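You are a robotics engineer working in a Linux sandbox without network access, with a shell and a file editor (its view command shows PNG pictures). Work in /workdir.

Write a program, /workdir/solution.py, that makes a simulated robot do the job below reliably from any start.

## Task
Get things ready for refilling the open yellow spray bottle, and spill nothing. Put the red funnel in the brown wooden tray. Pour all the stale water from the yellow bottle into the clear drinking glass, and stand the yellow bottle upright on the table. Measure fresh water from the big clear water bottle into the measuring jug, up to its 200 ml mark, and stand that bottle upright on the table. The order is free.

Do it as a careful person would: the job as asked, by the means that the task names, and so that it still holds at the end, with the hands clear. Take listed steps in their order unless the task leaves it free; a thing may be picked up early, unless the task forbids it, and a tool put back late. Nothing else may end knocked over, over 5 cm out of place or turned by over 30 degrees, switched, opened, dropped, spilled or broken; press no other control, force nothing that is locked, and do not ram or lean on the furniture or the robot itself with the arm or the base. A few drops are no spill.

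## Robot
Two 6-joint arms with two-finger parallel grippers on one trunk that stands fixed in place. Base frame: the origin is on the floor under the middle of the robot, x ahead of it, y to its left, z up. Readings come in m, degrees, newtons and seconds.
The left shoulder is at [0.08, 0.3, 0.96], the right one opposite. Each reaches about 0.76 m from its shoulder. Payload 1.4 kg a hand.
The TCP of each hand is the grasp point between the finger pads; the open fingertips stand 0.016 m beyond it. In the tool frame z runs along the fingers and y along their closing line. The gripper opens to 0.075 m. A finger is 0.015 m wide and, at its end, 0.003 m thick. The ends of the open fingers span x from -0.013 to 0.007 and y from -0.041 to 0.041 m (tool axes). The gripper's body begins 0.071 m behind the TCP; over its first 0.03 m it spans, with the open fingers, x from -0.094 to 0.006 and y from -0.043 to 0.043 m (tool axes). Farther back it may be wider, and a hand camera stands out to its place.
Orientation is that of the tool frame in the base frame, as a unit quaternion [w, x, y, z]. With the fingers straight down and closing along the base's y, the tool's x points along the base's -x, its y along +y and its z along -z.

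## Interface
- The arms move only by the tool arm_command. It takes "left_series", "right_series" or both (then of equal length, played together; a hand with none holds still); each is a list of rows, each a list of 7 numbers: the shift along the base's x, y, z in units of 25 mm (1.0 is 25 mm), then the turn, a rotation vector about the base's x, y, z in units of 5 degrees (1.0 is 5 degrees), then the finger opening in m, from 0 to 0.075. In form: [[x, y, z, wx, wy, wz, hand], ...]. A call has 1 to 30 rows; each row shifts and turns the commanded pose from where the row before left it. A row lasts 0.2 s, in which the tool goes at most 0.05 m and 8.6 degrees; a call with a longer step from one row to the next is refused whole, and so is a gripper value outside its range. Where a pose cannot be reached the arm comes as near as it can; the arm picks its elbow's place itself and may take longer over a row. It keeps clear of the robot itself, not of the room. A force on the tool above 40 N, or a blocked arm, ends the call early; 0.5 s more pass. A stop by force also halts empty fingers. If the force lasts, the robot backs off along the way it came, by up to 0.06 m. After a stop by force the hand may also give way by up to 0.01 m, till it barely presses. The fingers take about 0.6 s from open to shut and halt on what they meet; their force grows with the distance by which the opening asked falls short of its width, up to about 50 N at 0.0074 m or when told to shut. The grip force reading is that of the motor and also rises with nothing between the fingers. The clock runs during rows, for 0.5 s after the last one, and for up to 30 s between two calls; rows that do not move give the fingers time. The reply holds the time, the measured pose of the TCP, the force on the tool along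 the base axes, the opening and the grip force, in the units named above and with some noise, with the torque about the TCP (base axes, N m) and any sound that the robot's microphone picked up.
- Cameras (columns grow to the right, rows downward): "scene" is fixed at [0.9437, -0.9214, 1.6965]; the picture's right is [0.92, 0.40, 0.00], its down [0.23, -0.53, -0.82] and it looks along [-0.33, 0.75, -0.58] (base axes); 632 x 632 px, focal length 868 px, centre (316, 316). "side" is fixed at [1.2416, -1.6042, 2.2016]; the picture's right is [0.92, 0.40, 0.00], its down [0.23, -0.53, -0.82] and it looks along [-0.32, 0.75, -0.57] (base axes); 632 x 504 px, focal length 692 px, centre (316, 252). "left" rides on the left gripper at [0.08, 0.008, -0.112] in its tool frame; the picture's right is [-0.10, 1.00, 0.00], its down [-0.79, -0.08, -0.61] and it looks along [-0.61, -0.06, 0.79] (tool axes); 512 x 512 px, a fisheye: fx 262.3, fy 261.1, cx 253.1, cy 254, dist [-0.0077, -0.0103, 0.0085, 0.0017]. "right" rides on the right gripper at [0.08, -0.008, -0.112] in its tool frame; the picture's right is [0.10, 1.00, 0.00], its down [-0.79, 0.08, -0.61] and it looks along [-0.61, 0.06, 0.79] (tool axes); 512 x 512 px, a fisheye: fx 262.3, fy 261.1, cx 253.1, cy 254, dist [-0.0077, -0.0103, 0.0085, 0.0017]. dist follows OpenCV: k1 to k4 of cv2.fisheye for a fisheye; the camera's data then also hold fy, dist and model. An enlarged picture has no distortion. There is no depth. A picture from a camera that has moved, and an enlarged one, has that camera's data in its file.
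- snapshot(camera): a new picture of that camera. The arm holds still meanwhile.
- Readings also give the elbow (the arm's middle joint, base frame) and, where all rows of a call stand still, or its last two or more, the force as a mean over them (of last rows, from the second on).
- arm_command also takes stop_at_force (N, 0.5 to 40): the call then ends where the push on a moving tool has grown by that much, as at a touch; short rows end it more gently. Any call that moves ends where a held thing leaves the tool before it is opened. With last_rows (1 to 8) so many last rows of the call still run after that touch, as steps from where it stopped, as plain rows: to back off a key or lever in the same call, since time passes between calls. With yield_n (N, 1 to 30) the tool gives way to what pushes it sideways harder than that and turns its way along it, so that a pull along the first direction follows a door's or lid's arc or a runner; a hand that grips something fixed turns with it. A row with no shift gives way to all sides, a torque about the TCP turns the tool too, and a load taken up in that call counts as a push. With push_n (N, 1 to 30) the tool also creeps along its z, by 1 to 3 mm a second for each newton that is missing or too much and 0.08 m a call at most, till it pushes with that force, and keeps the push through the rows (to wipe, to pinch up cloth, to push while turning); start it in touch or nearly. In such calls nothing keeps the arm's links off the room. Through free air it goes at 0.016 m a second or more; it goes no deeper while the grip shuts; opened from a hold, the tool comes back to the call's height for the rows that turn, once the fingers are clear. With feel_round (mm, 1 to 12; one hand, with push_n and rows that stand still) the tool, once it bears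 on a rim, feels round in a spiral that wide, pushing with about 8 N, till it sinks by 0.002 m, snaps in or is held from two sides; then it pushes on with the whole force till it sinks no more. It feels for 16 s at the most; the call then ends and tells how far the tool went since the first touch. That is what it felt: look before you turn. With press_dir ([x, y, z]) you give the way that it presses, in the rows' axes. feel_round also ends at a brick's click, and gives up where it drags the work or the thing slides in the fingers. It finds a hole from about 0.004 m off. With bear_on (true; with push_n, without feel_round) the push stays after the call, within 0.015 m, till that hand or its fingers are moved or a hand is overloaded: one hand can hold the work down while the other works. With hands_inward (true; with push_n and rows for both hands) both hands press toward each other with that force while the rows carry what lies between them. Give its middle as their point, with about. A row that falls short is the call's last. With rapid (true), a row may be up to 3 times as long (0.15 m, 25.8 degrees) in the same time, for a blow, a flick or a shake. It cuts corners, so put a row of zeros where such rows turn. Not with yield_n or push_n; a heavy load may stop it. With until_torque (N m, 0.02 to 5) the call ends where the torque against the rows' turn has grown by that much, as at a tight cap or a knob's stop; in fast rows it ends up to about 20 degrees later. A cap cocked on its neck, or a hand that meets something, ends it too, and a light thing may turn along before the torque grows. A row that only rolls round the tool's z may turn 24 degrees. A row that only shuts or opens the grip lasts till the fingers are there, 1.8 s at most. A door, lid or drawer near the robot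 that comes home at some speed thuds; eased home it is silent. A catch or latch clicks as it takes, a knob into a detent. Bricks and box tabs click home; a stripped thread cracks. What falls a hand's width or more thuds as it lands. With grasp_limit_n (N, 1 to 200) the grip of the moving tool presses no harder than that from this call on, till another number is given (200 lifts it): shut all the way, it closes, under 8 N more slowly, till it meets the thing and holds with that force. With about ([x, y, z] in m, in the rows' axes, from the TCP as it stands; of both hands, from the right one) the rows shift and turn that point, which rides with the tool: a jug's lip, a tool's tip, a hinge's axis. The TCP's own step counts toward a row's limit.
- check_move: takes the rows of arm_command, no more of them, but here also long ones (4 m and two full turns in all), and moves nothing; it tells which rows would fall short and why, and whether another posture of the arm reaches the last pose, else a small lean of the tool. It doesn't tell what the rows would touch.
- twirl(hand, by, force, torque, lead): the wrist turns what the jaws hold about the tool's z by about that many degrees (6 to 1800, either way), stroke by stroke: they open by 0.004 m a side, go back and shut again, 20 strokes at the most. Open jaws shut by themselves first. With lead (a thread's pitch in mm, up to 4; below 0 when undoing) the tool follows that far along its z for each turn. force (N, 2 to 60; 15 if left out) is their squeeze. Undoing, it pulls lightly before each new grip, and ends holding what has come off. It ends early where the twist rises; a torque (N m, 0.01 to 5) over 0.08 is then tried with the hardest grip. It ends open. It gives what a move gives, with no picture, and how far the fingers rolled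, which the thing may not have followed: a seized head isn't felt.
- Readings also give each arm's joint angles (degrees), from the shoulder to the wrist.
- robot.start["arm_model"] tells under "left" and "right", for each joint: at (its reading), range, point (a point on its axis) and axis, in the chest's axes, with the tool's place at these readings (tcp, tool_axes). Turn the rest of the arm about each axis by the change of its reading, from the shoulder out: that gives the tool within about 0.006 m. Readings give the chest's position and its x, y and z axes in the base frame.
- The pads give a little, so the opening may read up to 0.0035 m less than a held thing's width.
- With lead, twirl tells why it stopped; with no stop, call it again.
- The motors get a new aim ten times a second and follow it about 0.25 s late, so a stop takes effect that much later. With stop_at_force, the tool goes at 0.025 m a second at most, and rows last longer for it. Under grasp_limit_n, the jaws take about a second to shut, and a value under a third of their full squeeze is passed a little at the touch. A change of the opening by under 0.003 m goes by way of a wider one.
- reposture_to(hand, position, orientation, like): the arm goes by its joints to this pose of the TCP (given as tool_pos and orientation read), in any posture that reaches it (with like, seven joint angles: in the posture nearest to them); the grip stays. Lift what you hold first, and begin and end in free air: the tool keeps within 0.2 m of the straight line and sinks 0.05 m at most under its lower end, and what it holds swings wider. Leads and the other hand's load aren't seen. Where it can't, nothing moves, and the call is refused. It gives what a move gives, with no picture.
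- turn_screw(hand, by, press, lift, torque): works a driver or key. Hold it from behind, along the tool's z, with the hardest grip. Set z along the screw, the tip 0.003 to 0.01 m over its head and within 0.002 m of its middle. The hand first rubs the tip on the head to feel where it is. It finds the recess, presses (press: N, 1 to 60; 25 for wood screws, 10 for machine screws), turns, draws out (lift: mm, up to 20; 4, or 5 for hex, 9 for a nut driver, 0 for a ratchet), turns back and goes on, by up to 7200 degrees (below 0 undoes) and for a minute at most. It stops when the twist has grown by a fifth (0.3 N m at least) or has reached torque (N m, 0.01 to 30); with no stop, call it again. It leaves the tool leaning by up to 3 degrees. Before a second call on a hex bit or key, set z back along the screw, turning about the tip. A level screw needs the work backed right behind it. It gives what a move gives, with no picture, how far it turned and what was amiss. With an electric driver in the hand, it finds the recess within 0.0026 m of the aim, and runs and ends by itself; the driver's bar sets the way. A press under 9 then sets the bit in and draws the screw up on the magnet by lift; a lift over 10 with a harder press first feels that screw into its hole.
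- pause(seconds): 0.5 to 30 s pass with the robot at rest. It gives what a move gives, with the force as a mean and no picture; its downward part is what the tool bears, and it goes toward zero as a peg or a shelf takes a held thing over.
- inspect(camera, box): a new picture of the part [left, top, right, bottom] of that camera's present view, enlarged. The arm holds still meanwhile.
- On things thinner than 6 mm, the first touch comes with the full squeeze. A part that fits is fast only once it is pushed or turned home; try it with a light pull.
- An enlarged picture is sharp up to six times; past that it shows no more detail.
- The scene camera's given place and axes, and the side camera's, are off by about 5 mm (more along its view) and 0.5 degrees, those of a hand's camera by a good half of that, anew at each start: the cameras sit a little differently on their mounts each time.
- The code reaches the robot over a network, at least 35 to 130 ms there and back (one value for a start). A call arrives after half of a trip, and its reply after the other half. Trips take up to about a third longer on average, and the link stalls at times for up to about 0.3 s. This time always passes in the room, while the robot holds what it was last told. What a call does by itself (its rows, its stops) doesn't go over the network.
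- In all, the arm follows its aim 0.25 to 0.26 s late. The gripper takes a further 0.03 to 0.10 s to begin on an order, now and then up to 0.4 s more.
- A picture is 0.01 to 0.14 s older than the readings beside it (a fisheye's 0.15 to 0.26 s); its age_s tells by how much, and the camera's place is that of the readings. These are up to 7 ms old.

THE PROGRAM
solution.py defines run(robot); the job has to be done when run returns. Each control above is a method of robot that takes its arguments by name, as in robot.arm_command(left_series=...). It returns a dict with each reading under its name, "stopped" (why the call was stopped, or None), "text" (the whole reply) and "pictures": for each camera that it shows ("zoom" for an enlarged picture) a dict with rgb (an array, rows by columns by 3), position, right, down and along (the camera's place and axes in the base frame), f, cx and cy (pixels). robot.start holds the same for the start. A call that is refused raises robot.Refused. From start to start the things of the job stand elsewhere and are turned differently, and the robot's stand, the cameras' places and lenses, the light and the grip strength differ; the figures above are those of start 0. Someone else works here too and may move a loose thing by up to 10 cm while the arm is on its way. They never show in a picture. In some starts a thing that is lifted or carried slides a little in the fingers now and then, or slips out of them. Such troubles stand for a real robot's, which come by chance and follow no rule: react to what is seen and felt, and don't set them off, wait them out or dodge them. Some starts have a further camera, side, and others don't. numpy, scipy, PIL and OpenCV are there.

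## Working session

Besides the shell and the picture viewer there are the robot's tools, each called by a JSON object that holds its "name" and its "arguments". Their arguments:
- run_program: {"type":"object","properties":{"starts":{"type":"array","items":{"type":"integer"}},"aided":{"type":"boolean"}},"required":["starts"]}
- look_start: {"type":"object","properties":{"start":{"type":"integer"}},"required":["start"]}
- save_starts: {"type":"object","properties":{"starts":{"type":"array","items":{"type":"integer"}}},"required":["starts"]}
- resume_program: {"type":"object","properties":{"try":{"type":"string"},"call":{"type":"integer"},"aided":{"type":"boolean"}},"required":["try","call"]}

Start 0 reads:
time: 0.0
left_tool_pos: [0.3937, 0.3011, 0.8886]
left_orientation: [-0.006, 0.001, 1.0, 0.002]
left_ft_force: [-0.2, 0.4, 0.4]
left_wrist_torque: [-0.01, 0.01, -0.02]
left_gripper_width: 0.0749
left_gripper_force: 0.1
left_joint angles: [0.0, 26.5, 0.0, 92.9, 61.3, 90.2, -0.2]
left_elbow: [0.198, 0.2999, 1.1961]
right_tool_pos: [0.3974, -0.3005, 0.8843]
right_orientation: [0.001, -0.001, 1.0, 0.003]
right_ft_force: [-0.3, -0.6, 0.3]
right_wrist_torque: [-0.01, -0.02, 0.01]
right_gripper_width: 0.0749
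right_gripper_force: 0.0
right_joint angles: [-0.2, 26.8, 0.0, 93.3, 59.8, 89.7, -0.3]
right_elbow: [0.199, -0.2999, 1.1961]
chest position: [-0.0001, -0.0001, 0.9602]
chest axes: [[1.0, 0.0, 0.0], [0.0, 1.0, 0.0], [0.0, 0.0, 1.0]]
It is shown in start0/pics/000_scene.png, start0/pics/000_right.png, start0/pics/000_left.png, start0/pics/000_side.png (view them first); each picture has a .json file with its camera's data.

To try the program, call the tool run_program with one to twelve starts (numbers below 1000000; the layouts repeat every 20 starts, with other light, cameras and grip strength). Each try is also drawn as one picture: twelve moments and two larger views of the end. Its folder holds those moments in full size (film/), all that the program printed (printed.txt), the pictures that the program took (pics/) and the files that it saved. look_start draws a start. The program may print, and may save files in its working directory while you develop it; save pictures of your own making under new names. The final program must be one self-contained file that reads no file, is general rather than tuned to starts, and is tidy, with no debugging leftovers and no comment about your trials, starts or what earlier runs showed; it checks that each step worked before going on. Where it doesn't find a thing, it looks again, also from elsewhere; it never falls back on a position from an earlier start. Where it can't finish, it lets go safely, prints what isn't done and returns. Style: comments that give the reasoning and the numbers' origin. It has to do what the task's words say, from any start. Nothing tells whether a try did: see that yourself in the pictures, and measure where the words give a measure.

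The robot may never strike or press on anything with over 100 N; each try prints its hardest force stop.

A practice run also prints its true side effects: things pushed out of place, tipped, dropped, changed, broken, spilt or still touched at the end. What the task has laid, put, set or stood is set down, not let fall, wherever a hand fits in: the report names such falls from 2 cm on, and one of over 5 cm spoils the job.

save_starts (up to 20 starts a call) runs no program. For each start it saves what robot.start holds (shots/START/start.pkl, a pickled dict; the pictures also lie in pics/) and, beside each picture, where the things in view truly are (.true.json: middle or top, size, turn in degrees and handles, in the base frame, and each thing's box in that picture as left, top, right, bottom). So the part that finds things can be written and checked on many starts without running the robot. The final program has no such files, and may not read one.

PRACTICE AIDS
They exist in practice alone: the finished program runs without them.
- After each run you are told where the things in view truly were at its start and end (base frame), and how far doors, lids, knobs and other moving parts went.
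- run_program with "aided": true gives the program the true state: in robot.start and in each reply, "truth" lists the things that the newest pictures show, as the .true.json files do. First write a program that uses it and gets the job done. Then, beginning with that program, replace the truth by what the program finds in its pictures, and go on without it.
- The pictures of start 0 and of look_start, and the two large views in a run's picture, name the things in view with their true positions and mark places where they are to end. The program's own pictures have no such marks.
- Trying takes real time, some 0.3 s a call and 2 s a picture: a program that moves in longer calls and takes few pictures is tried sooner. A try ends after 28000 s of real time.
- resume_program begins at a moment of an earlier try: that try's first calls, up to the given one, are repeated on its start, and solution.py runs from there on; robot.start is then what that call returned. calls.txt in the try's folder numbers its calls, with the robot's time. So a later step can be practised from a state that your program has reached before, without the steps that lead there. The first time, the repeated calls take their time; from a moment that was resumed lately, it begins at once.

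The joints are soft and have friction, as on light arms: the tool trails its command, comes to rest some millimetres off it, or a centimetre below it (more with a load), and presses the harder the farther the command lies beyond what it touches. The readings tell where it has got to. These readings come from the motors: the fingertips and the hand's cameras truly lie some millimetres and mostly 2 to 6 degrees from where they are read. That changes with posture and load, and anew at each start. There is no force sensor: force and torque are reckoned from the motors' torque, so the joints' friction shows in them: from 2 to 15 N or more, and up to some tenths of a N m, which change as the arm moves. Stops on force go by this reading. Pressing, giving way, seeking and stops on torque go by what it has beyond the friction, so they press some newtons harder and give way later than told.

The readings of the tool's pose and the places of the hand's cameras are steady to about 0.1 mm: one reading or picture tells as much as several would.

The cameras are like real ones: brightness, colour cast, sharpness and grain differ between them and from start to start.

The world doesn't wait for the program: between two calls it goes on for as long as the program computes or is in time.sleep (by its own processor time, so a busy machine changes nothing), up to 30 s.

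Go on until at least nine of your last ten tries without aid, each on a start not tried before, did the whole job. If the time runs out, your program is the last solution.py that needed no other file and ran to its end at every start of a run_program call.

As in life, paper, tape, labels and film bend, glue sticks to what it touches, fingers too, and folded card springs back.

```bash
cd /workdir; ls -laR . | head -50; cat start0/pics/*.json; nproc; free -g; python3 -c "import cv2, scipy, numpy; print(cv2.__version__, scipy.__version__, numpy.__version__)"; pip list 2>/dev/null
```

```text
.:
total 16
drwxr-xr-x  4 agent agent 4096 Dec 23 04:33 .
drwxr-xr-x 22 root  root  4096 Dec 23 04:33 ..
drwxr-xr-x  2 agent agent 4096 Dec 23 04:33 pics
drwxr-xr-x  3 agent agent 4096 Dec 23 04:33 start0

./pics:
total 8
drwxr-xr-x 2 agent agent 4096 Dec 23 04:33 .
drwxr-xr-x 4 agent agent 4096 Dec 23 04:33 ..

./start0:
total 12
drwxr-xr-x 3 agent agent 4096 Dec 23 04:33 .
drwxr-xr-x 4 agent agent 4096 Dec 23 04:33 ..
drwxr-xr-x 2 agent agent 4096 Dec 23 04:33 pics

./start0/pics:
total 1824
drwxr-xr-x 2 agent agent   4096 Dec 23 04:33 .
drwxr-xr-x 3 agent agent   4096 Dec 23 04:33 ..
-rw-r--r-- 1 agent agent    276 Jan  1  1970 000_left.json
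-rw-r--r-- 1 agent agent 380387 Jan  1  1970 000_left.png
-rw-r--r-- 1 agent agent    274 Jan  1  1970 000_right.json
-rw-r--r-- 1 agent agent 387584 Jan  1  1970 000_right.png
-rw-r--r-- 1 agent agent    197 Jan  1  1970 000_scene.json
-rw-r--r-- 1 agent agent 585916 Jan  1  1970 000_scene.png
-rw-r--r-- 1 agent agent    195 Jan  1  1970 000_side.json
-rw-r--r-- 1 agent agent 482169 Jan  1  1970 000_side.png
{"position": [0.3146, 0.3093, 1.0003], "right": [0.0992, 0.9951, 0.0009], "down": [0.7944, -0.0798, 0.6021], "along": [0.5992, -0.0589, -0.7985], "f": 262.3, "cx": 253.1, "cy": 254.0, "fy": 261.1, "dist": [-0.0077, -0.0103, 0.0085, 0.0017], "model": "fisheye", "age_s": 0.188}{"position": [0.3174, -0.3085, 0.9964], "right": [-0.0997, 0.995, 0.0027], "down": [0.7857, 0.077, 0.6137], "along": [0.6105, 0.0634, -0.7895], "f": 262.3, "cx": 253.1, "cy": 254.0, "fy": 261.1, "dist": [-0.0077, -0.0103, 0.0085, 0.0017], "model": "fisheye", "age_s": 0.172}{"position": [0.9437, -0.9214, 1.6965], "right": [0.9169, 0.399, 0.0], "down": [0.2307, -0.5302, -0.8159], "along": [-0.3255, 0.7481, -0.5783], "f": 868.2, "cx": 316.0, "cy": 316.0, "age_s": 0.114}{"position": [1.2416, -1.6042, 2.2016], "right": [0.9187, 0.395, 0.0], "down": [0.2259, -0.5254, -0.8203], "along": [-0.324, 0.7536, -0.572], "f": 692.4, "cx": 316.0, "cy": 252.0, "age_s": 0.114}2
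               total        used        free      shared  buff/cache   available
Mem:               3           0           3           0           0           3
Swap:              0           0           0
4.12.0 1.16.1 2.3.5
```

View /workdir/start0/pics/000_scene.png

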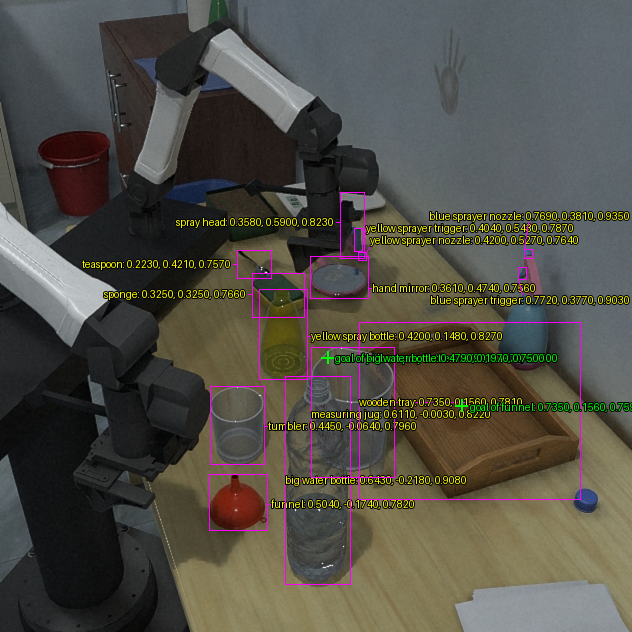

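View /workdir/start0/pics/000_right.png

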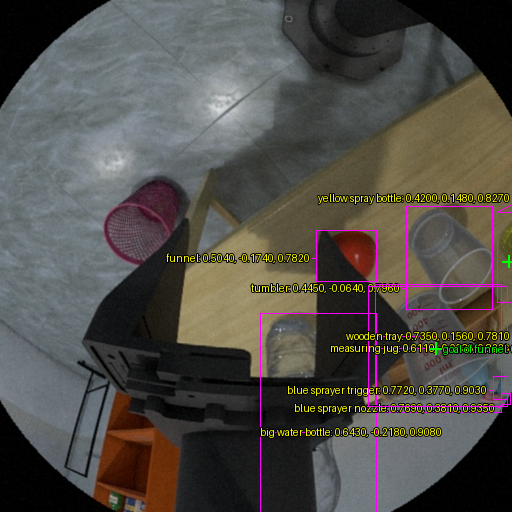

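View /workdir/start0/pics/000_left.png

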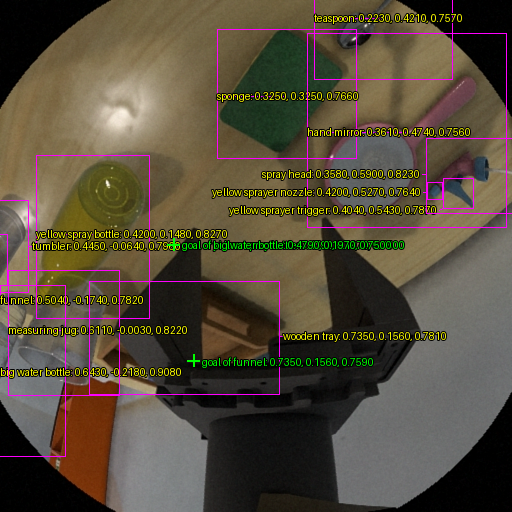

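View /workdir/start0/pics/000_side.png

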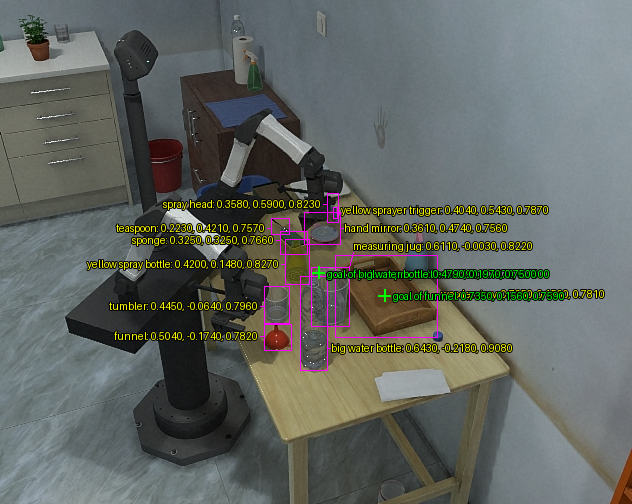

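{"name": "save_starts", "arguments": {"starts": [0,1,2,3,4,5,6,7,8,9,10,11,12,13,14,15,16,17,18,19]}}

```text
shots/0: start.pkl, pics/000_scene.true.json, pics/000_right.true.json, pics/000_left.true.json, pics/000_side.true.json
shots/1: start.pkl, pics/000_scene.true.json, pics/000_right.true.json, pics/000_left.true.json, pics/000_side.true.json
shots/2: start.pkl, pics/000_scene.true.json, pics/000_right.true.json, pics/000_left.true.json, pics/000_side.true.json
shots/3: start.pkl, pics/000_scene.true.json, pics/000_right.true.json, pics/000_left.true.json, pics/000_side.true.json
shots/4: start.pkl, pics/000_scene.true.json, pics/000_right.true.json, pics/000_left.true.json, pics/000_side.true.json
shots/5: start.pkl, pics/000_scene.true.json, pics/000_right.true.json, pics/000_left.true.json, pics/000_side.true.json
shots/6: start.pkl, pics/000_scene.true.json, pics/000_right.true.json, pics/000_left.true.json, pics/000_side.true.json
shots/7: start.pkl, pics/000_scene.true.json, pics/000_right.true.json, pics/000_left.true.json, pics/000_side.true.json
shots/8: start.pkl, pics/000_scene.true.json, pics/000_right.true.json, pics/000_left.true.json, pics/000_side.true.json
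shots/9: start.pkl, pics/000_scene.true.json, pics/000_right.true.json, pics/000_left.true.json, pics/000_side.true.json
shots/10: start.pkl, pics/000_scene.true.json, pics/000_right.true.json, pics/000_left.true.json, pics/000_side.true.json
shots/11: start.pkl, pics/000_scene.true.json, pics/000_right.true.json, pics/000_left.true.json, pics/000_side.true.json
shots/12: start.pkl, pics/000_scene.true.json, pics/000_right.true.json, pics/000_left.true.json, pics/000_side.true.json
shots/13: start.pkl, pics/000_scene.true.json, pics/000_right.true.json, pics/000_left.true.json, pics/000_side.true.json
shots/14: start.pkl, pics/000_scene.true.json, pics/000_right.true.json, pics/000_left.true.json, pics/000_side.true.json
shots/15: start.pkl, pics/000_scene.true.json, pics/000_right.true.json, pics/000_left.true.json, pics/000_side.true.json
shots/16: start.pkl, pics/000_scene.true.json, pics/000_right.true.json, pics/000_left.true.json, pics/000_side.true.json
shots/17: start.pkl, pics/000_scene.true.json, pics/000_right.true.json, pics/000_left.true.json, pics/000_side.true.json
shots/18: start.pkl, pics/000_scene.true.json, pics/000_right.true.json, pics/000_left.true.json, pics/000_side.true.json
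shots/19: start.pkl, pics/000_scene.true.json, pics/000_right.true.json, pics/000_left.true.json, pics/000_side.true.json
```

```bash
cd /workdir; ls -R shots/0 shots/1; cat shots/0/pics/000_scene.true.json; python3 -c "
import pickle
s=pickle.load(open('shots/0/start.pkl','rb'))
for k,v in s.items():
    if k!='pictures': print(k, v)
for k,v in s['pictures'].items():
    print(k,{a:(b if a!='rgb' else b.shape) for a,b in v.items()})
"; which gcc g++ cc; python3 -V; python3 -c "import torch" ; python3 -c "import sklearn"; python3 -c "import matplotlib"; python3 -c "import numba"
```

```text
shots/0:
pics
start.pkl

shots/0/pics:
000_left.json
000_left.png
000_left.true.json
000_right.json
000_right.png
000_right.true.json
000_scene.json
000_scene.png
000_scene.true.json
000_side.json
000_side.png
000_side.true.json

shots/1:
pics
start.pkl

shots/1/pics:
000_left.json
000_left.png
000_left.true.json
000_right.json
000_right.png
000_right.true.json
000_scene.json
000_scene.png
000_scene.true.json
000_side.json
000_side.png
000_side.true.json
{"time_s": 0.0, "things": [{"name": "funnel", "centre": [0.504, -0.174, 0.782], "size": [0.091, 0.08, 0.064], "yaw": -6.0, "tilt": 0, "foot_top_z": [0.75, 0.813], "box": [209, 474, 267, 530]}, {"name": "tray", "top": [0.735, 0.156, 0.759], "size": [0.288, 0.188], "yaw": -45.0}, {"name": "yellow spray bottle", "centre": [0.42, 0.148, 0.827], "size": [0.082, 0.082, 0.154], "yaw": -4.0, "tilt": 0, "foot_top_z": [0.75, 0.904], "box": [259, 289, 307, 379]}, {"name": "tumbler", "centre": [0.445, -0.064, 0.796], "size": [0.08, 0.078, 0.092], "yaw": -44.0, "tilt": 0, "foot_top_z": [0.75, 0.842], "box": [210, 386, 264, 464]}, {"name": "pine table", "top": [0.479, 0.197, 0.75], "size": [1.26, 0.68], "yaw": -45.0}, {"name": "big water bottle",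 "centre": [0.643, -0.218, 0.908], "size": [0.078, 0.078, 0.316], "yaw": 45.0, "tilt": 0, "foot_top_z": [0.75, 1.065], "box": [285, 376, 350, 584]}, {"name": "measuring jug", "centre": [0.611, -0.003, 0.822], "size": [0.173, 0.12, 0.145], "yaw": -45.0, "tilt": 0, "foot_top_z": [0.75, 0.895], "handles": [[0.668, -0.06, 0.83]], "box": [311, 347, 394, 477]}, {"name": "sponge", "centre": [0.325, 0.325, 0.766], "corners": [[0.379, 0.326, 0.753], [0.304, 0.375, 0.753], [0.271, 0.325, 0.753], [0.347, 0.276, 0.779]], "top_z": 0.782, "box": [252, 273, 304, 317]}, {"name": "hand mirror", "centre": [0.361, 0.474, 0.756], "size": [0.235, 0.115, 0.012], "yaw": -41.0, "tilt": 0, "foot_top_z": [0.75, 0.762], "handles": [[0.307, 0.52, 0.756]], "box": [310, 256, 368, 298]}, {"name": "teaspoon", "centre": [0.223, 0.421, 0.757], "size": [0.14, 0.029, 0.014], "yaw": -37.0, "tilt": 0, "foot_top_z": [0.75, 0.764], "handles": [[0.207, 0.432, 0.757]], "box": [237, 250, 271, 278]}, {"name": "yellow sprayer nozzle", "centre": [0.42, 0.527, 0.764], "handles": [[0.42, 0.527, 0.764]], "moves": "turns", "axis": [0.7, -0.7, 0.16], "pivot": [0.414, 0.533, 0.762], "now": 180.0, "shut_open": [0.0, 180.0], "box": [358, 252, 366, 260]}, {"name": "yellow sprayer trigger", "centre": [0.404, 0.543, 0.787], "handles": [[0.406, 0.542, 0.8]], "moves": "turns", "axis": [-0.71, -0.71, 0.0], "pivot": [0.408, 0.539, 0.767], "now": -0.0, "shut_open": [0.0, 24.0], "box": [354, 228, 362, 251]}, {"name": "spray head", "centre": [0.358, 0.59, 0.823], "size": [0.064, 0.032, 0.203], "yaw": 135.0, "tilt": 145, "foot_top_z": [0.721, 0.924], "box": [340, 192, 364, 258]}, {"name": "blue sprayer trigger", "centre": [0.772, 0.377, 0.903], "handles": [[0.767, 0.385, 0.894]], "moves": "turns", "axis": [-0.86, -0.52, 0.0], "pivot":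 [0.775, 0.371, 0.923], "now": -0.0, "shut_open": [0.0, 24.0], "box": [518, 267, 526, 279]}, {"name": "blue sprayer nozzle", "centre": [0.769, 0.381, 0.935], "handles": [[0.769, 0.382, 0.936]], "moves": "turns", "axis": [-0.46, 0.77, 0.44], "pivot": [0.773, 0.375, 0.932], "now": 180.0, "shut_open": [0.0, 180.0], "box": [524, 249, 532, 258]}, {"name": "wooden tray", "centre": [0.735, 0.156, 0.781], "size": [0.32, 0.22, 0.062], "yaw": -45.0, "tilt": 0, "foot_top_z": [0.75, 0.812], "handles": [[0.626, 0.265, 0.806], [0.845, 0.046, 0.806]], "box": [359, 322, 580, 499]}]}stopped None
text time: 0.0
left_tool_pos: [0.3937, 0.3011, 0.8886]
left_orientation: [-0.006, 0.001, 1.0, 0.002]
left_ft_force: [-0.2, 0.4, 0.4]
left_wrist_torque: [-0.01, 0.01, -0.02]
left_gripper_width: 0.0749
left_gripper_force: 0.1
left_joint angles: [0.0, 26.5, 0.0, 92.9, 61.3, 90.2, -0.2]
left_elbow: [0.198, 0.2999, 1.1961]
right_tool_pos: [0.3974, -0.3005, 0.8843]
right_orientation: [0.001, -0.001, 1.0, 0.003]
right_ft_force: [-0.3, -0.6, 0.3]
right_wrist_torque: [-0.01, -0.02, 0.01]
right_gripper_width: 0.0749
right_gripper_force: 0.0
right_joint angles: [-0.2, 26.8, 0.0, 93.3, 59.8, 89.7, -0.3]
right_elbow: [0.199, -0.2999, 1.1961]
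chest position: [-0.0001, -0.0001, 0.9602]
chest axes: [[1.0, 0.0, 0.0], [0.0, 1.0, 0.0], [0.0, 0.0, 1.0]]
time 0.0
left_tool_pos [0.3937, 0.3011, 0.8886]
left_orientation [-0.006, 0.001, 1.0, 0.002]
left_ft_force [-0.2, 0.4, 0.4]
left_wrist_torque [-0.01, 0.01, -0.02]
left_gripper_width 0.0749
left_gripper_force 0.1
left_joint angles [0.0, 26.5, 0.0, 92.9, 61.3, 90.2, -0.2]
left_elbow [0.198, 0.2999, 1.1961]
right_tool_pos [0.3974, -0.3005, 0.8843]
right_orientation [0.001, -0.001, 1.0, 0.003]
right_ft_force [-0.3, -0.6, 0.3]
right_wrist_torque [-0.01, -0.02, 0.01]
right_gripper_width 0.0749
right_gripper_force 0.0
right_joint angles [-0.2, 26.8, 0.0, 93.3, 59.8, 89.7, -0.3]
right_elbow [0.199, -0.2999, 1.1961]
chest position [-0.0001, -0.0001, 0.9602]
chest axes [[1.0, 0.0, 0.0], [0.0, 1.0, 0.0], [0.0, 0.0, 1.0]]
arm_model {'left': {'at': [-0.04, 26.51, 0.0, 92.89, 61.34, 90.24, -0.16], 'range': [[-148.0, 173.0], [-88.0, 118.0], [0.0, 0.0], [2.0, 175.0], [-88.0, 88.0], [2.0, 178.0], [-118.0, 118.0]], 'point': [[0.06, 0.3, -0.0409], [0.08, 0.3, 0.0], [0.08, 0.3, 0.0], [0.1978, 0.3001, 0.2362], [0.4407, 0.3003, 0.1683], [0.4793, 0.3003, 0.0938], [0.4393, 0.3004, 0.059]], 'axis': [[0.0, 0.0, -1.0], [-0.0007, 1.0, 0.0], [0.0, 0.0, 0.0], [-0.0007, 1.0, 0.0], [-0.0007, 1.0, 0.0], [0.9999, 0.0007, -0.0128], [0.0128, -0.0042, 0.9999]], 'slides': [False, False, False, False, False, False, False], 'tcp': [0.3937, 0.3011, -0.0714], 'tool_axes': [[-0.9999, 0.0021, 0.0128], [0.0022, 1.0, 0.0042], [-0.0128, 0.0042, -0.9999]]}, 'right': {'at': [-0.18, 26.82, 0.0, 93.29, 59.81, 89.72, -0.28], 'range': [[-148.0, 173.0], [-88.0, 118.0], [0.0, 0.0], [2.0, 175.0], [-88.0, 88.0], [2.0, 178.0], [-118.0, 118.0]], 'point': [[0.06, -0.3, -0.0409], [0.08, -0.3, 0.0], [0.08, -0.3, 0.0], [0.1991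, -0.3004, 0.2356], [0.4412, -0.3012, 0.1646], [0.4808, -0.3014, 0.0906], [0.4413, -0.3011, 0.0553]], 'axis': [[0.0, 0.0, 1.0], [0.0032, 1.0, 0.0], [0.0, 0.0, 0.0], [0.0032, 1.0, 0.0], [0.0032, 1.0, 0.0], [-1.0, 0.0032, -0.0014], [0.0014, 0.005, -1.0]], 'slides': [False, False, False, False, False, False, False], 'tcp': [0.3975, -0.3005, -0.0758], 'tool_axes': [[-1.0, -0.0016, -0.0014], [-0.0016, 1.0, 0.005], [0.0014, 0.005, -1.0]]}}
scene {'position': array([ 0.9437, -0.9214,  1.6965]), 'right': array([0.9169, 0.399 , 0.    ]), 'down': array([ 0.2307, -0.5302, -0.8159]), 'along': array([-0.3255,  0.7481, -0.5783]), 'f': 868.2, 'cx': 316.0, 'cy': 316.0, 'age_s': 0.114, 'rgb': (632, 632, 3)}
right {'position': array([ 0.3174, -0.3085,  0.9964]), 'right': array([-0.0997,  0.995 ,  0.0027]), 'down': array([0.7857, 0.077 , 0.6137]), 'along': array([ 0.6105,  0.0634, -0.7895]), 'f': 262.3, 'cx': 253.1, 'cy': 254.0, 'fy': 261.1, 'dist': array([-0.0077, -0.0103,  0.0085,  0.0017]), 'model': 'fisheye', 'age_s': 0.172, 'rgb': (512, 512, 3)}
left {'position': array([0.3146, 0.3093, 1.0003]), 'right': array([9.920e-02, 9.951e-01, 9.000e-04]), 'down': array([ 0.7944, -0.0798,  0.6021]), 'along': array([ 0.5992, -0.0589, -0.7985]), 'f': 262.3, 'cx': 253.1, 'cy': 254.0, 'fy': 261.1, 'dist': array([-0.0077, -0.0103,  0.0085,  0.0017]), 'model': 'fisheye', 'age_s': 0.188, 'rgb': (512, 512, 3)}
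side {'position': array([ 1.2416, -1.6042,  2.2016]), 'right': array([0.9187, 0.395 , 0.    ]), 'down': array([ 0.2259, -0.5254, -0.8203]), 'along': array([-0.324 ,  0.7536, -0.572 ]), 'f': 692.4, 'cx': 316.0, 'cy': 252.0, 'age_s': 0.114, 'rgb': (504, 632, 3)}
Python 3.13.15which: no gcc in (/usr/local/sbin:/usr/local/bin:/usr/sbin:/usr/bin:/sbin:/bin)
which: no g++ in (/usr/local/sbin:/usr/local/bin:/usr/sbin:/usr/bin:/sbin:/bin)
which: no cc in (/usr/local/sbin:/usr/local/bin:/usr/sbin:/usr/bin:/sbin:/bin)
Traceback (most recent call last):
  File "<string>", line 1, in <module>
    import torch
ModuleNotFoundError: No module named 'torch'
Traceback (most recent call last):
  File "<string>", line 1, in <module>
    import sklearn
ModuleNotFoundError: No module named 'sklearn'
Traceback (most recent call last):
  File "<string>", line 1, in <module>
    import matplotlib
ModuleNotFoundError: No module named 'matplotlib'
Traceback (most recent call last):
  File "<string>", line 1, in <module>
    import numba
ModuleNotFoundError: No module named 'numba'
```

```bash
cd /workdir; mkdir -p dev view; cat > dev/common.py <<'EOF'
import json, pickle, glob, os, numpy as np, cv2
def truth(s):
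    T={}
    for f in sorted(glob.glob(f'/workdir/shots/{s}/pics/*.true.json')):
        for t in json.load(open(f))['things']:
            T.setdefault(t['name'],t)
    return T
def start(s): return pickle.load(open(f'/workdir/shots/{s}/start.pkl','rb'))
def grid(ims,n):
    h=max(i.shape[0] for i in ims); w=max(i.shape[1] for i in ims)
    r=(len(ims)+n-1)//n
    o=np.zeros((r*h,n*w,3),np.uint8)
    for k,i in enumerate(ims):
        o[k//n*h:k//n*h+i.shape[0],k%n*w:k%n*w+i.shape[1]]=i
    return o
def save(name,rgb): cv2.imwrite('/workdir/view/'+name,np.ascontiguousarray(rgb[...,::-1]))
EOF
cd dev; python3 -c "
from common import *
for s in range(20):
    T=truth(s); S=start(s)
    print(s, list(S['pictures']), S['pictures']['scene']['position'], S['pictures']['scene']['f'], S['chest position'])
    for n,t in T.items():
        if n in ('funnel','tray','yellow spray bottle','tumbler','big water bottle','measuring jug') or 'table' in n:
            print('    ',n,t.get('centre',t.get('top')),t['size'],t['yaw'],t.get('tilt'),t.get('handles',''))
    print('    others',[(n,t.get('centre',t.get('top'))) for n,t in T.items() if n not in ('funnel','tray','yellow spray bottle','tumbler','big water bottle','measuring jug','wooden tray') and 'sprayer ' not in n and 'table' not in n])
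for k in range(0,20,4):
    save(f'scenes{k}.png',grid([start(s)['pictures']['scene']['rgb'] for s in range(k,k+4)],2))
"
```

```text
0 ['scene', 'right', 'left', 'side'] [ 0.9437 -0.9214  1.6965] 868.2 [-0.0001, -0.0001, 0.9602]
     funnel [0.504, -0.174, 0.782] [0.091, 0.08, 0.064] -6.0 0 
     tray [0.735, 0.156, 0.759] [0.288, 0.188] -45.0 None 
     yellow spray bottle [0.42, 0.148, 0.827] [0.082, 0.082, 0.154] -4.0 0 
     tumbler [0.445, -0.064, 0.796] [0.08, 0.078, 0.092] -44.0 0 
     pine table [0.479, 0.197, 0.75] [1.26, 0.68] -45.0 None 
     big water bottle [0.643, -0.218, 0.908] [0.078, 0.078, 0.316] 45.0 0 
     measuring jug [0.611, -0.003, 0.822] [0.173, 0.12, 0.145] -45.0 0 [[0.668, -0.06, 0.83]]
    others [('sponge', [0.325, 0.325, 0.766]), ('hand mirror', [0.361, 0.474, 0.756]), ('teaspoon', [0.223, 0.421, 0.757]), ('spray head', [0.358, 0.59, 0.823])]
1 ['scene', 'right', 'left', 'side'] [ 0.8476 -0.4831  1.6341] 685.5 [0.0001, -0.0001, 0.9599]
     funnel [0.324, 0.103, 0.782] [0.091, 0.08, 0.064] 10.0 0 
     tray [0.78, 0.14, 0.759] [0.288, 0.188] -90.0 None 
     yellow spray bottle [0.564, 0.36, 0.827] [0.082, 0.082, 0.154] 10.0 0 
     tumbler [0.333, 0.213, 0.796] [0.08, 0.078, 0.092] -99.0 0 
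     pine table [0.628, 0.35, 0.75] [1.26, 0.68] -90.0 None 
     big water bottle [0.465, -0.09, 0.908] [0.078, 0.078, 0.316] -143.0 0 
     measuring jug [0.58, 0.115, 0.822] [0.173, 0.12, 0.145] -90.0 0 [[0.58, 0.035, 0.83]]
    others [('paper towel', [0.679, -0.249, 0.757]), ('sponge', [0.61, 0.55, 0.766]), ('teaspoon', [0.605, 0.69, 0.757])]
2 ['scene', 'right', 'left', 'side'] [ 0.7909 -0.9164  1.7991] 868.2 [-0.0001, -0.0002, 0.9601]
     funnel [0.371, 0.071, 0.782] [0.091, 0.08, 0.064] -163.0 0 
     tray [0.73, -0.01, 0.759] [0.288, 0.188] -90.0 None 
     yellow spray bottle [0.551, 0.177, 0.827] [0.082, 0.082, 0.154] -161.0 0 
     tumbler [0.379, 0.249, 0.796] [0.08, 0.078, 0.092] -55.0 0 
     pine table [0.578, 0.2, 0.75] [1.26, 0.68] -90.0 None 
     big water bottle [0.609, -0.268, 0.908] [0.078, 0.078, 0.316] -77.0 0 
     measuring jug [0.534, -0.085, 0.822] [0.173, 0.12, 0.145] -81.0 0 [[0.547, -0.165, 0.83]]
    others [('sponge', [0.56, 0.4, 0.766]), ('paper towel', [0.628, -0.397, 0.755]), ('teaspoon', [0.555, 0.54, 0.757]), ('hand mirror', [0.69, 0.48, 0.756])]
3 ['scene', 'right', 'left', 'side'] [ 0.6833 -0.6578  1.553 ] 655.3 [-0.0001, 0.0001, 0.9602]
     funnel [0.312, 0.04, 0.782] [0.091, 0.08, 0.064] -68.0 0 
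     tray [0.68, -0.01, 0.759] [0.288, 0.188] -90.0 None 
     yellow spray bottle [0.592, 0.25, 0.827] [0.082, 0.082, 0.154] -8.0 0 
     tumbler [0.374, 0.209, 0.796] [0.08, 0.078, 0.092] -92.0 0 
     pine table [0.528, 0.2, 0.75] [1.26, 0.68] -90.0 None 
     big water bottle [0.37, -0.185, 0.908] [0.078, 0.078, 0.316] 9.0 0 
     measuring jug [0.463, -0.01, 0.822] [0.173, 0.12, 0.145] -82.0 0 [[0.474, -0.09, 0.83]]
    others [('sponge', [0.51, 0.4, 0.766]), ('paper towel', [0.578, -0.397, 0.755]), ('teaspoon', [0.505, 0.54, 0.757]), ('hand mirror', [0.64, 0.48, 0.756])]
4 ['scene', 'right', 'left', 'side'] [ 0.7602 -0.6887  1.4744] 678.0 [0.0001, -0.0002, 0.9599]
     funnel [0.276, 0.087, 0.782] [0.091, 0.08, 0.064] -116.0 0 
     tray [0.73, 0.04, 0.759] [0.288, 0.188] -90.0 None 
     yellow spray bottle [0.626, 0.316, 0.827] [0.082, 0.082, 0.154] -107.0 0 
     tumbler [0.393, 0.239, 0.796] [0.08, 0.078, 0.092] -68.0 0 
     pine table [0.578, 0.25, 0.75] [1.26, 0.68] -90.0 None 
     big water bottle [0.473, -0.169, 0.908] [0.078, 0.078, 0.316] -2.0 0 
     measuring jug [0.519, 0.026, 0.822] [0.173, 0.12, 0.145] -101.0 0 [[0.504, -0.053, 0.83]]
    others [('sponge', [0.56, 0.45, 0.766]), ('paper towel', [0.629, -0.349, 0.757]), ('teaspoon', [0.555, 0.59, 0.757]), ('hand mirror', [0.69, 0.53, 0.756])]
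5 ['scene', 'right', 'left', 'side'] [ 0.6733 -0.5238  1.7058] 676.9 [0.0, 0.0, 0.9599]
     funnel [0.354, -0.039, 0.782] [0.091, 0.08, 0.064] 8.0 0 
     tray [0.73, -0.01, 0.759] [0.288, 0.188] -90.0 None 
     yellow spray bottle [0.548, 0.186, 0.827] [0.082, 0.082, 0.154] 25.0 0 
     tumbler [0.394, 0.167, 0.796] [0.08, 0.078, 0.092] -79.0 0 
     pine table [0.578, 0.2, 0.75] [1.26, 0.68] -90.0 None 
     big water bottle [0.609, -0.257, 0.908] [0.078, 0.078, 0.316] -155.0 0 
     measuring jug [0.53, -0.035, 0.822] [0.173, 0.12, 0.145] -90.0 0 [[0.53, -0.115, 0.83]]
    others [('sponge', [0.56, 0.4, 0.766]), ('paper towel', [0.628, -0.397, 0.755]), ('teaspoon', [0.555, 0.54, 0.757]), ('hand mirror', [0.69, 0.48, 0.756])]
6 ['scene', 'right', 'left', 'side'] [ 0.5877 -0.8606  1.8299] 868.2 [-0.0, -0.0001, 0.9601]
     funnel [0.366, 0.018, 0.782] [0.091, 0.08, 0.064] 172.0 0 
     tray [0.73, 0.09, 0.759] [0.288, 0.188] -90.0 None 
     yellow spray bottle [0.538, 0.369, 0.827] [0.082, 0.082, 0.154] 59.0 0 
     tumbler [0.327, 0.202, 0.796] [0.08, 0.078, 0.092] -129.0 0 
     pine table [0.578, 0.3, 0.75] [1.26, 0.68] -90.0 None 
     big water bottle [0.37, -0.142, 0.908] [0.078, 0.078, 0.316] -161.0 0 
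     measuring jug [0.523, 0.069, 0.822] [0.173, 0.12, 0.145] -78.0 0 [[0.54, -0.01, 0.83]]
    others [('paper towel', [0.629, -0.299, 0.757]), ('sponge', [0.56, 0.5, 0.766]), ('teaspoon', [0.555, 0.64, 0.757]), ('hand mirror', [0.69, 0.58, 0.756])]
7 ['scene', 'right', 'left', 'side'] [ 0.6802 -0.5711  1.6566] 706.0 [-0.0001, -0.0001, 0.9598]
     funnel [0.281, 0.034, 0.782] [0.091, 0.08, 0.064] 80.0 0 
     tray [0.73, 0.04, 0.759] [0.288, 0.188] -90.0 None 
     yellow spray bottle [0.494, 0.303, 0.827] [0.082, 0.082, 0.154] 17.0 0 
     tumbler [0.307, 0.217, 0.796] [0.08, 0.078, 0.092] -13.0 0 
     pine table [0.578, 0.25, 0.75] [1.26, 0.68] -90.0 None 
     big water bottle [0.451, -0.2, 0.908] [0.078, 0.078, 0.316] -60.0 0 
     measuring jug [0.527, 0.033, 0.822] [0.173, 0.12, 0.145] -93.0 0 [[0.522, -0.047, 0.83]]
    others [('sponge', [0.56, 0.45, 0.766]), ('paper towel', [0.629, -0.349, 0.757]), ('teaspoon', [0.555, 0.59, 0.757]), ('hand mirror', [0.69, 0.53, 0.756])]
8 ['scene', 'right', 'left', 'side'] [ 0.8088 -0.4592  1.6885] 737.2 [-0.0, 0.0001, 0.9599]
     funnel [0.383, -0.017, 0.782] [0.091, 0.08, 0.064] 125.0 0 
     tray [0.721, -0.019, 0.759] [0.288, 0.188] -88.0 None 
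     yellow spray bottle [0.526, 0.211, 0.827] [0.082, 0.082, 0.154] 86.0 0 
     tumbler [0.397, 0.153, 0.796] [0.08, 0.078, 0.092] -111.0 0 
     pine table [0.578, 0.2, 0.75] [1.26, 0.68] -90.0 None 
     big water bottle [0.494, -0.22, 0.908] [0.078, 0.078, 0.316] 5.0 0 
     measuring jug [0.524, 0.016, 0.822] [0.173, 0.12, 0.145] 89.0 0 [[0.526, 0.096, 0.83]]
    others [('sponge', [0.56, 0.4, 0.766]), ('teaspoon', [0.555, 0.54, 0.757]), ('hand mirror', [0.69, 0.48, 0.756]), ('paper towel', [0.628, -0.397, 0.755])]
9 ['scene', 'right', 'left', 'side'] [ 1.3128 -0.3786  1.8702] 868.2 [-0.0001, 0.0, 0.9602]
     funnel [0.518, -0.133, 0.782] [0.091, 0.08, 0.064] -47.0 0 
     tray [0.735, 0.226, 0.759] [0.288, 0.188] -45.0 None 
     yellow spray bottle [0.436, 0.24, 0.827] [0.082, 0.082, 0.154] -160.0 0 
     tumbler [0.433, -0.045, 0.796] [0.08, 0.078, 0.092] 98.0 0 
     pine table [0.479, 0.267, 0.75] [1.26, 0.68] -45.0 None 
     big water bottle [0.745, -0.088, 0.908] [0.078, 0.078, 0.316] -87.0 0 
     measuring jug [0.611, 0.067, 0.822] [0.173, 0.12, 0.145] -45.0 0 [[0.668, 0.011, 0.83]]
    others [('sponge', [0.325, 0.396, 0.766]), ('teaspoon', [0.223, 0.491, 0.757]), ('hand mirror', [0.361, 0.544, 0.756]), ('spray head', [0.358, 0.66, 0.823]), ('seed tray', [0.113, 0.651, 0.772]), ('kitchen scale tare button', [0.236, 0.71, 0.769])]
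10 ['scene', 'right', 'left', 'side'] [ 0.5574 -0.5641  1.697 ] 619.9 [0.0, -0.0002, 0.9601]
     funnel [0.291, -0.058, 0.782] [0.091, 0.08, 0.064] 43.0 0 
     tray [0.73, 0.09, 0.759] [0.288, 0.188] -90.0 None 
     yellow spray bottle [0.499, 0.215, 0.827] [0.082, 0.082, 0.154] -15.0 0 
     tumbler [0.284, 0.194, 0.796] [0.08, 0.078, 0.092] 141.0 0 
     pine table [0.578, 0.3, 0.75] [1.26, 0.68] -90.0 None 
     big water bottle [0.519, -0.109, 0.908] [0.078, 0.078, 0.316] -20.0 0 
     measuring jug [0.49, 0.066, 0.822] [0.173, 0.12, 0.145] -15.0 0 [[0.568, 0.045, 0.83]]
    others [('paper towel', [0.629, -0.299, 0.757]), ('sponge', [0.56, 0.5, 0.766]), ('teaspoon', [0.555, 0.64, 0.757]), ('hand mirror', [0.69, 0.58, 0.756])]
11 ['scene', 'right', 'left', 'side'] [0.7441 0.5991 1.6524] 642.1 [0.0, 0.0, 0.96]
     funnel [0.347, -0.131, 0.782] [0.091, 0.08, 0.064] 2.0 0 
     tray [0.73, 0.04, 0.759] [0.288, 0.188] -90.0 None 
     yellow spray bottle [0.438, 0.33, 0.827] [0.082, 0.082, 0.154] -149.0 0 
     tumbler [0.379, 0.177, 0.796] [0.08, 0.078, 0.092] 48.0 0 
     pine table [0.578, 0.25, 0.75] [1.26, 0.68] -90.0 None 
     big water bottle [0.405, -0.242, 0.908] [0.078, 0.078, 0.316] -81.0 0 
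     measuring jug [0.53, 0.015, 0.822] [0.173, 0.12, 0.145] -90.0 0 [[0.53, -0.065, 0.83]]
    others [('paper towel', [0.629, -0.349, 0.757]), ('sponge', [0.56, 0.45, 0.766]), ('bottle cap', [0.8, -0.2, 0.759]), ('teaspoon', [0.555, 0.59, 0.757])]
12 ['scene', 'right', 'left', 'side'] [ 0.4704 -0.2382  1.8916] 645.2 [-0.0, -0.0001, 0.9599]
     funnel [0.321, -0.093, 0.782] [0.091, 0.08, 0.064] 2.0 0 
     tray [0.68, 0.04, 0.759] [0.288, 0.188] -90.0 None 
     yellow spray bottle [0.599, 0.266, 0.827] [0.082, 0.082, 0.154] 106.0 0 
     tumbler [0.226, 0.169, 0.796] [0.08, 0.078, 0.092] 52.0 0 
     pine table [0.528, 0.25, 0.75] [1.26, 0.68] -90.0 None 
     big water bottle [0.421, -0.266, 0.908] [0.078, 0.078, 0.316] 17.0 0 
     measuring jug [0.415, 0.126, 0.822] [0.173, 0.12, 0.145] -20.0 0 [[0.49, 0.098, 0.83]]
    others [('sponge', [0.51, 0.45, 0.766]), ('paper towel', [0.579, -0.349, 0.757]), ('teaspoon', [0.505, 0.59, 0.757]), ('hand mirror', [0.64, 0.53, 0.756])]
13 ['scene', 'right', 'left', 'side'] [0.8266 0.612  1.571 ] 732.8 [-0.0, -0.0002, 0.96]
     funnel [0.327, -0.161, 0.782] [0.091, 0.08, 0.064] -164.0 0 
     tray [0.78, -0.06, 0.759] [0.288, 0.188] -90.0 None 
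     yellow spray bottle [0.562, 0.225, 0.827] [0.082, 0.082, 0.154] -156.0 0 
     tumbler [0.433, 0.159, 0.796] [0.08, 0.078, 0.092] -115.0 0 
     pine table [0.628, 0.15, 0.75] [1.26, 0.68] -90.0 None 
     big water bottle [0.45, -0.33, 0.908] [0.078, 0.078, 0.316] -64.0 0 
     measuring jug [0.543, -0.08, 0.822] [0.173, 0.12, 0.145] 83.0 0 [[0.553, -0.001, 0.83]]
    others [('sponge', [0.61, 0.35, 0.766]), ('teaspoon', [0.605, 0.49, 0.757]), ('hand mirror', [0.74, 0.43, 0.756]), ('paper towel', [0.686, -0.433, 0.751])]
14 ['scene', 'right', 'left', 'side'] [0.6832 1.3978 1.8865] 868.2 [0.0, 0.0001, 0.9599]
     funnel [0.22, -0.121, 0.782] [0.091, 0.08, 0.064] 74.0 0 
     tray [0.68, -0.01, 0.759] [0.288, 0.188] -90.0 None 
     yellow spray bottle [0.421, 0.214, 0.827] [0.082, 0.082, 0.154] -29.0 0 
     tumbler [0.236, 0.152, 0.796] [0.08, 0.078, 0.092] -40.0 0 
     pine table [0.528, 0.2, 0.75] [1.26, 0.68] -90.0 None 
     big water bottle [0.367, -0.242, 0.908] [0.078, 0.078, 0.316] -15.0 0 
     measuring jug [0.444, -0.063, 0.822] [0.173, 0.12, 0.145] -101.0 0 [[0.428, -0.142, 0.83]]
    others [('paper towel', [0.579, -0.399, 0.757]), ('sponge', [0.51, 0.4, 0.766]), ('teaspoon', [0.505, 0.54, 0.757]), ('bottle cap', [0.75, -0.25, 0.759])]
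15 ['scene', 'right', 'left', 'side'] [0.6215 0.2875 1.829 ] 616.9 [0.0001, 0.0001, 0.9598]
     funnel [0.328, -0.085, 0.782] [0.091, 0.08, 0.064] 168.0 0 
     tray [0.68, 0.04, 0.759] [0.288, 0.188] -90.0 None 
     yellow spray bottle [0.601, 0.296, 0.827] [0.082, 0.082, 0.154] -116.0 0 
     tumbler [0.297, 0.147, 0.796] [0.08, 0.078, 0.092] 92.0 0 
     pine table [0.528, 0.25, 0.75] [1.26, 0.68] -90.0 None 
     big water bottle [0.389, -0.231, 0.908] [0.078, 0.078, 0.316] 35.0 0 
     measuring jug [0.458, 0.073, 0.822] [0.173, 0.12, 0.145] 179.0 0 [[0.378, 0.074, 0.83]]
    others [('paper towel', [0.579, -0.349, 0.757]), ('sponge', [0.51, 0.45, 0.766]), ('bottle cap', [0.75, -0.2, 0.759]), ('teaspoon', [0.505, 0.59, 0.757])]
16 ['scene', 'right', 'left', 'side'] [ 0.7042 -0.5442  1.6527] 755.3 [-0.0001, 0.0002, 0.96]
     funnel [0.23, 0.039, 0.782] [0.091, 0.08, 0.064] -94.0 0 
     tray [0.68, 0.04, 0.759] [0.288, 0.188] -90.0 None 
     yellow spray bottle [0.491, 0.29, 0.827] [0.082, 0.082, 0.154] 2.0 0 
     tumbler [0.281, 0.204, 0.796] [0.08, 0.078, 0.092] 127.0 0 
     pine table [0.528, 0.25, 0.75] [1.26, 0.68] -90.0 None 
     big water bottle [0.318, -0.132, 0.908] [0.078, 0.078, 0.316] 177.0 0 
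     measuring jug [0.465, -0.002, 0.822] [0.173, 0.12, 0.145] -109.0 0 [[0.439, -0.078, 0.83]]
    others [('sponge', [0.51, 0.45, 0.766]), ('paper towel', [0.579, -0.349, 0.757]), ('teaspoon', [0.505, 0.59, 0.757]), ('hand mirror', [0.64, 0.53, 0.756])]
17 ['scene', 'right', 'left', 'side'] [ 0.615  -0.5971  1.542 ] 579.9 [0.0001, -0.0001, 0.96]
     funnel [0.432, 0.031, 0.782] [0.091, 0.08, 0.064] -46.0 0 
     tray [0.735, 0.368, 0.759] [0.288, 0.188] -45.0 None 
     yellow spray bottle [0.395, 0.442, 0.827] [0.082, 0.082, 0.154] -151.0 0 
     tumbler [0.341, 0.163, 0.796] [0.08, 0.078, 0.092] -161.0 0 
     pine table [0.479, 0.409, 0.75] [1.26, 0.68] -45.0 None 
     big water bottle [0.742, 0.018, 0.908] [0.078, 0.078, 0.316] -161.0 0 
     measuring jug [0.576, 0.213, 0.822] [0.173, 0.12, 0.145] -148.0 0 [[0.508, 0.17, 0.83]]
    others [('sponge', [0.325, 0.537, 0.766]), ('teaspoon', [0.223, 0.633, 0.757]), ('hand mirror', [0.361, 0.686, 0.756])]
18 ['scene', 'right', 'left', 'side'] [0.4768 0.2839 1.8316] 642.0 [0.0001, -0.0001, 0.9599]
     funnel [0.312, 0.015, 0.782] [0.091, 0.08, 0.064] -70.0 0 
     tray [0.68, 0.04, 0.759] [0.288, 0.188] -90.0 None 
     yellow spray bottle [0.502, 0.194, 0.827] [0.082, 0.082, 0.154] 110.0 0 
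     tumbler [0.367, 0.196, 0.796] [0.08, 0.078, 0.092] -48.0 0 
     pine table [0.528, 0.25, 0.75] [1.26, 0.68] -90.0 None 
     big water bottle [0.408, -0.165, 0.908] [0.078, 0.078, 0.316] 53.0 0 
     measuring jug [0.471, 0.038, 0.822] [0.173, 0.12, 0.145] 91.0 0 [[0.469, 0.118, 0.83]]
    others [('sponge', [0.51, 0.45, 0.766]), ('paper towel', [0.579, -0.349, 0.757]), ('teaspoon', [0.505, 0.59, 0.757]), ('hand mirror', [0.64, 0.53, 0.756])]
19 ['scene', 'right', 'left', 'side'] [ 0.6868 -0.5081  1.6724] 689.1 [-0.0001, -0.0001, 0.9601]
     funnel [0.38, -0.05, 0.782] [0.091, 0.08, 0.064] -76.0 0 
     tray [0.73, 0.09, 0.759] [0.288, 0.188] -90.0 None 
     yellow spray bottle [0.656, 0.332, 0.827] [0.082, 0.082, 0.154] 11.0 0 
     tumbler [0.31, 0.2, 0.796] [0.08, 0.078, 0.092] 175.0 0 
     pine table [0.578, 0.3, 0.75] [1.26, 0.68] -90.0 None 
     big water bottle [0.472, -0.161, 0.908] [0.078, 0.078, 0.316] -98.0 0 
     measuring jug [0.474, 0.146, 0.822] [0.173, 0.12, 0.145] 9.0 0 [[0.554, 0.158, 0.83]]
    others [('paper towel', [0.629, -0.299, 0.757]), ('sponge', [0.56, 0.5, 0.766]), ('teaspoon', [0.555, 0.64, 0.757]), ('hand mirror', [0.69, 0.58, 0.756])]
```

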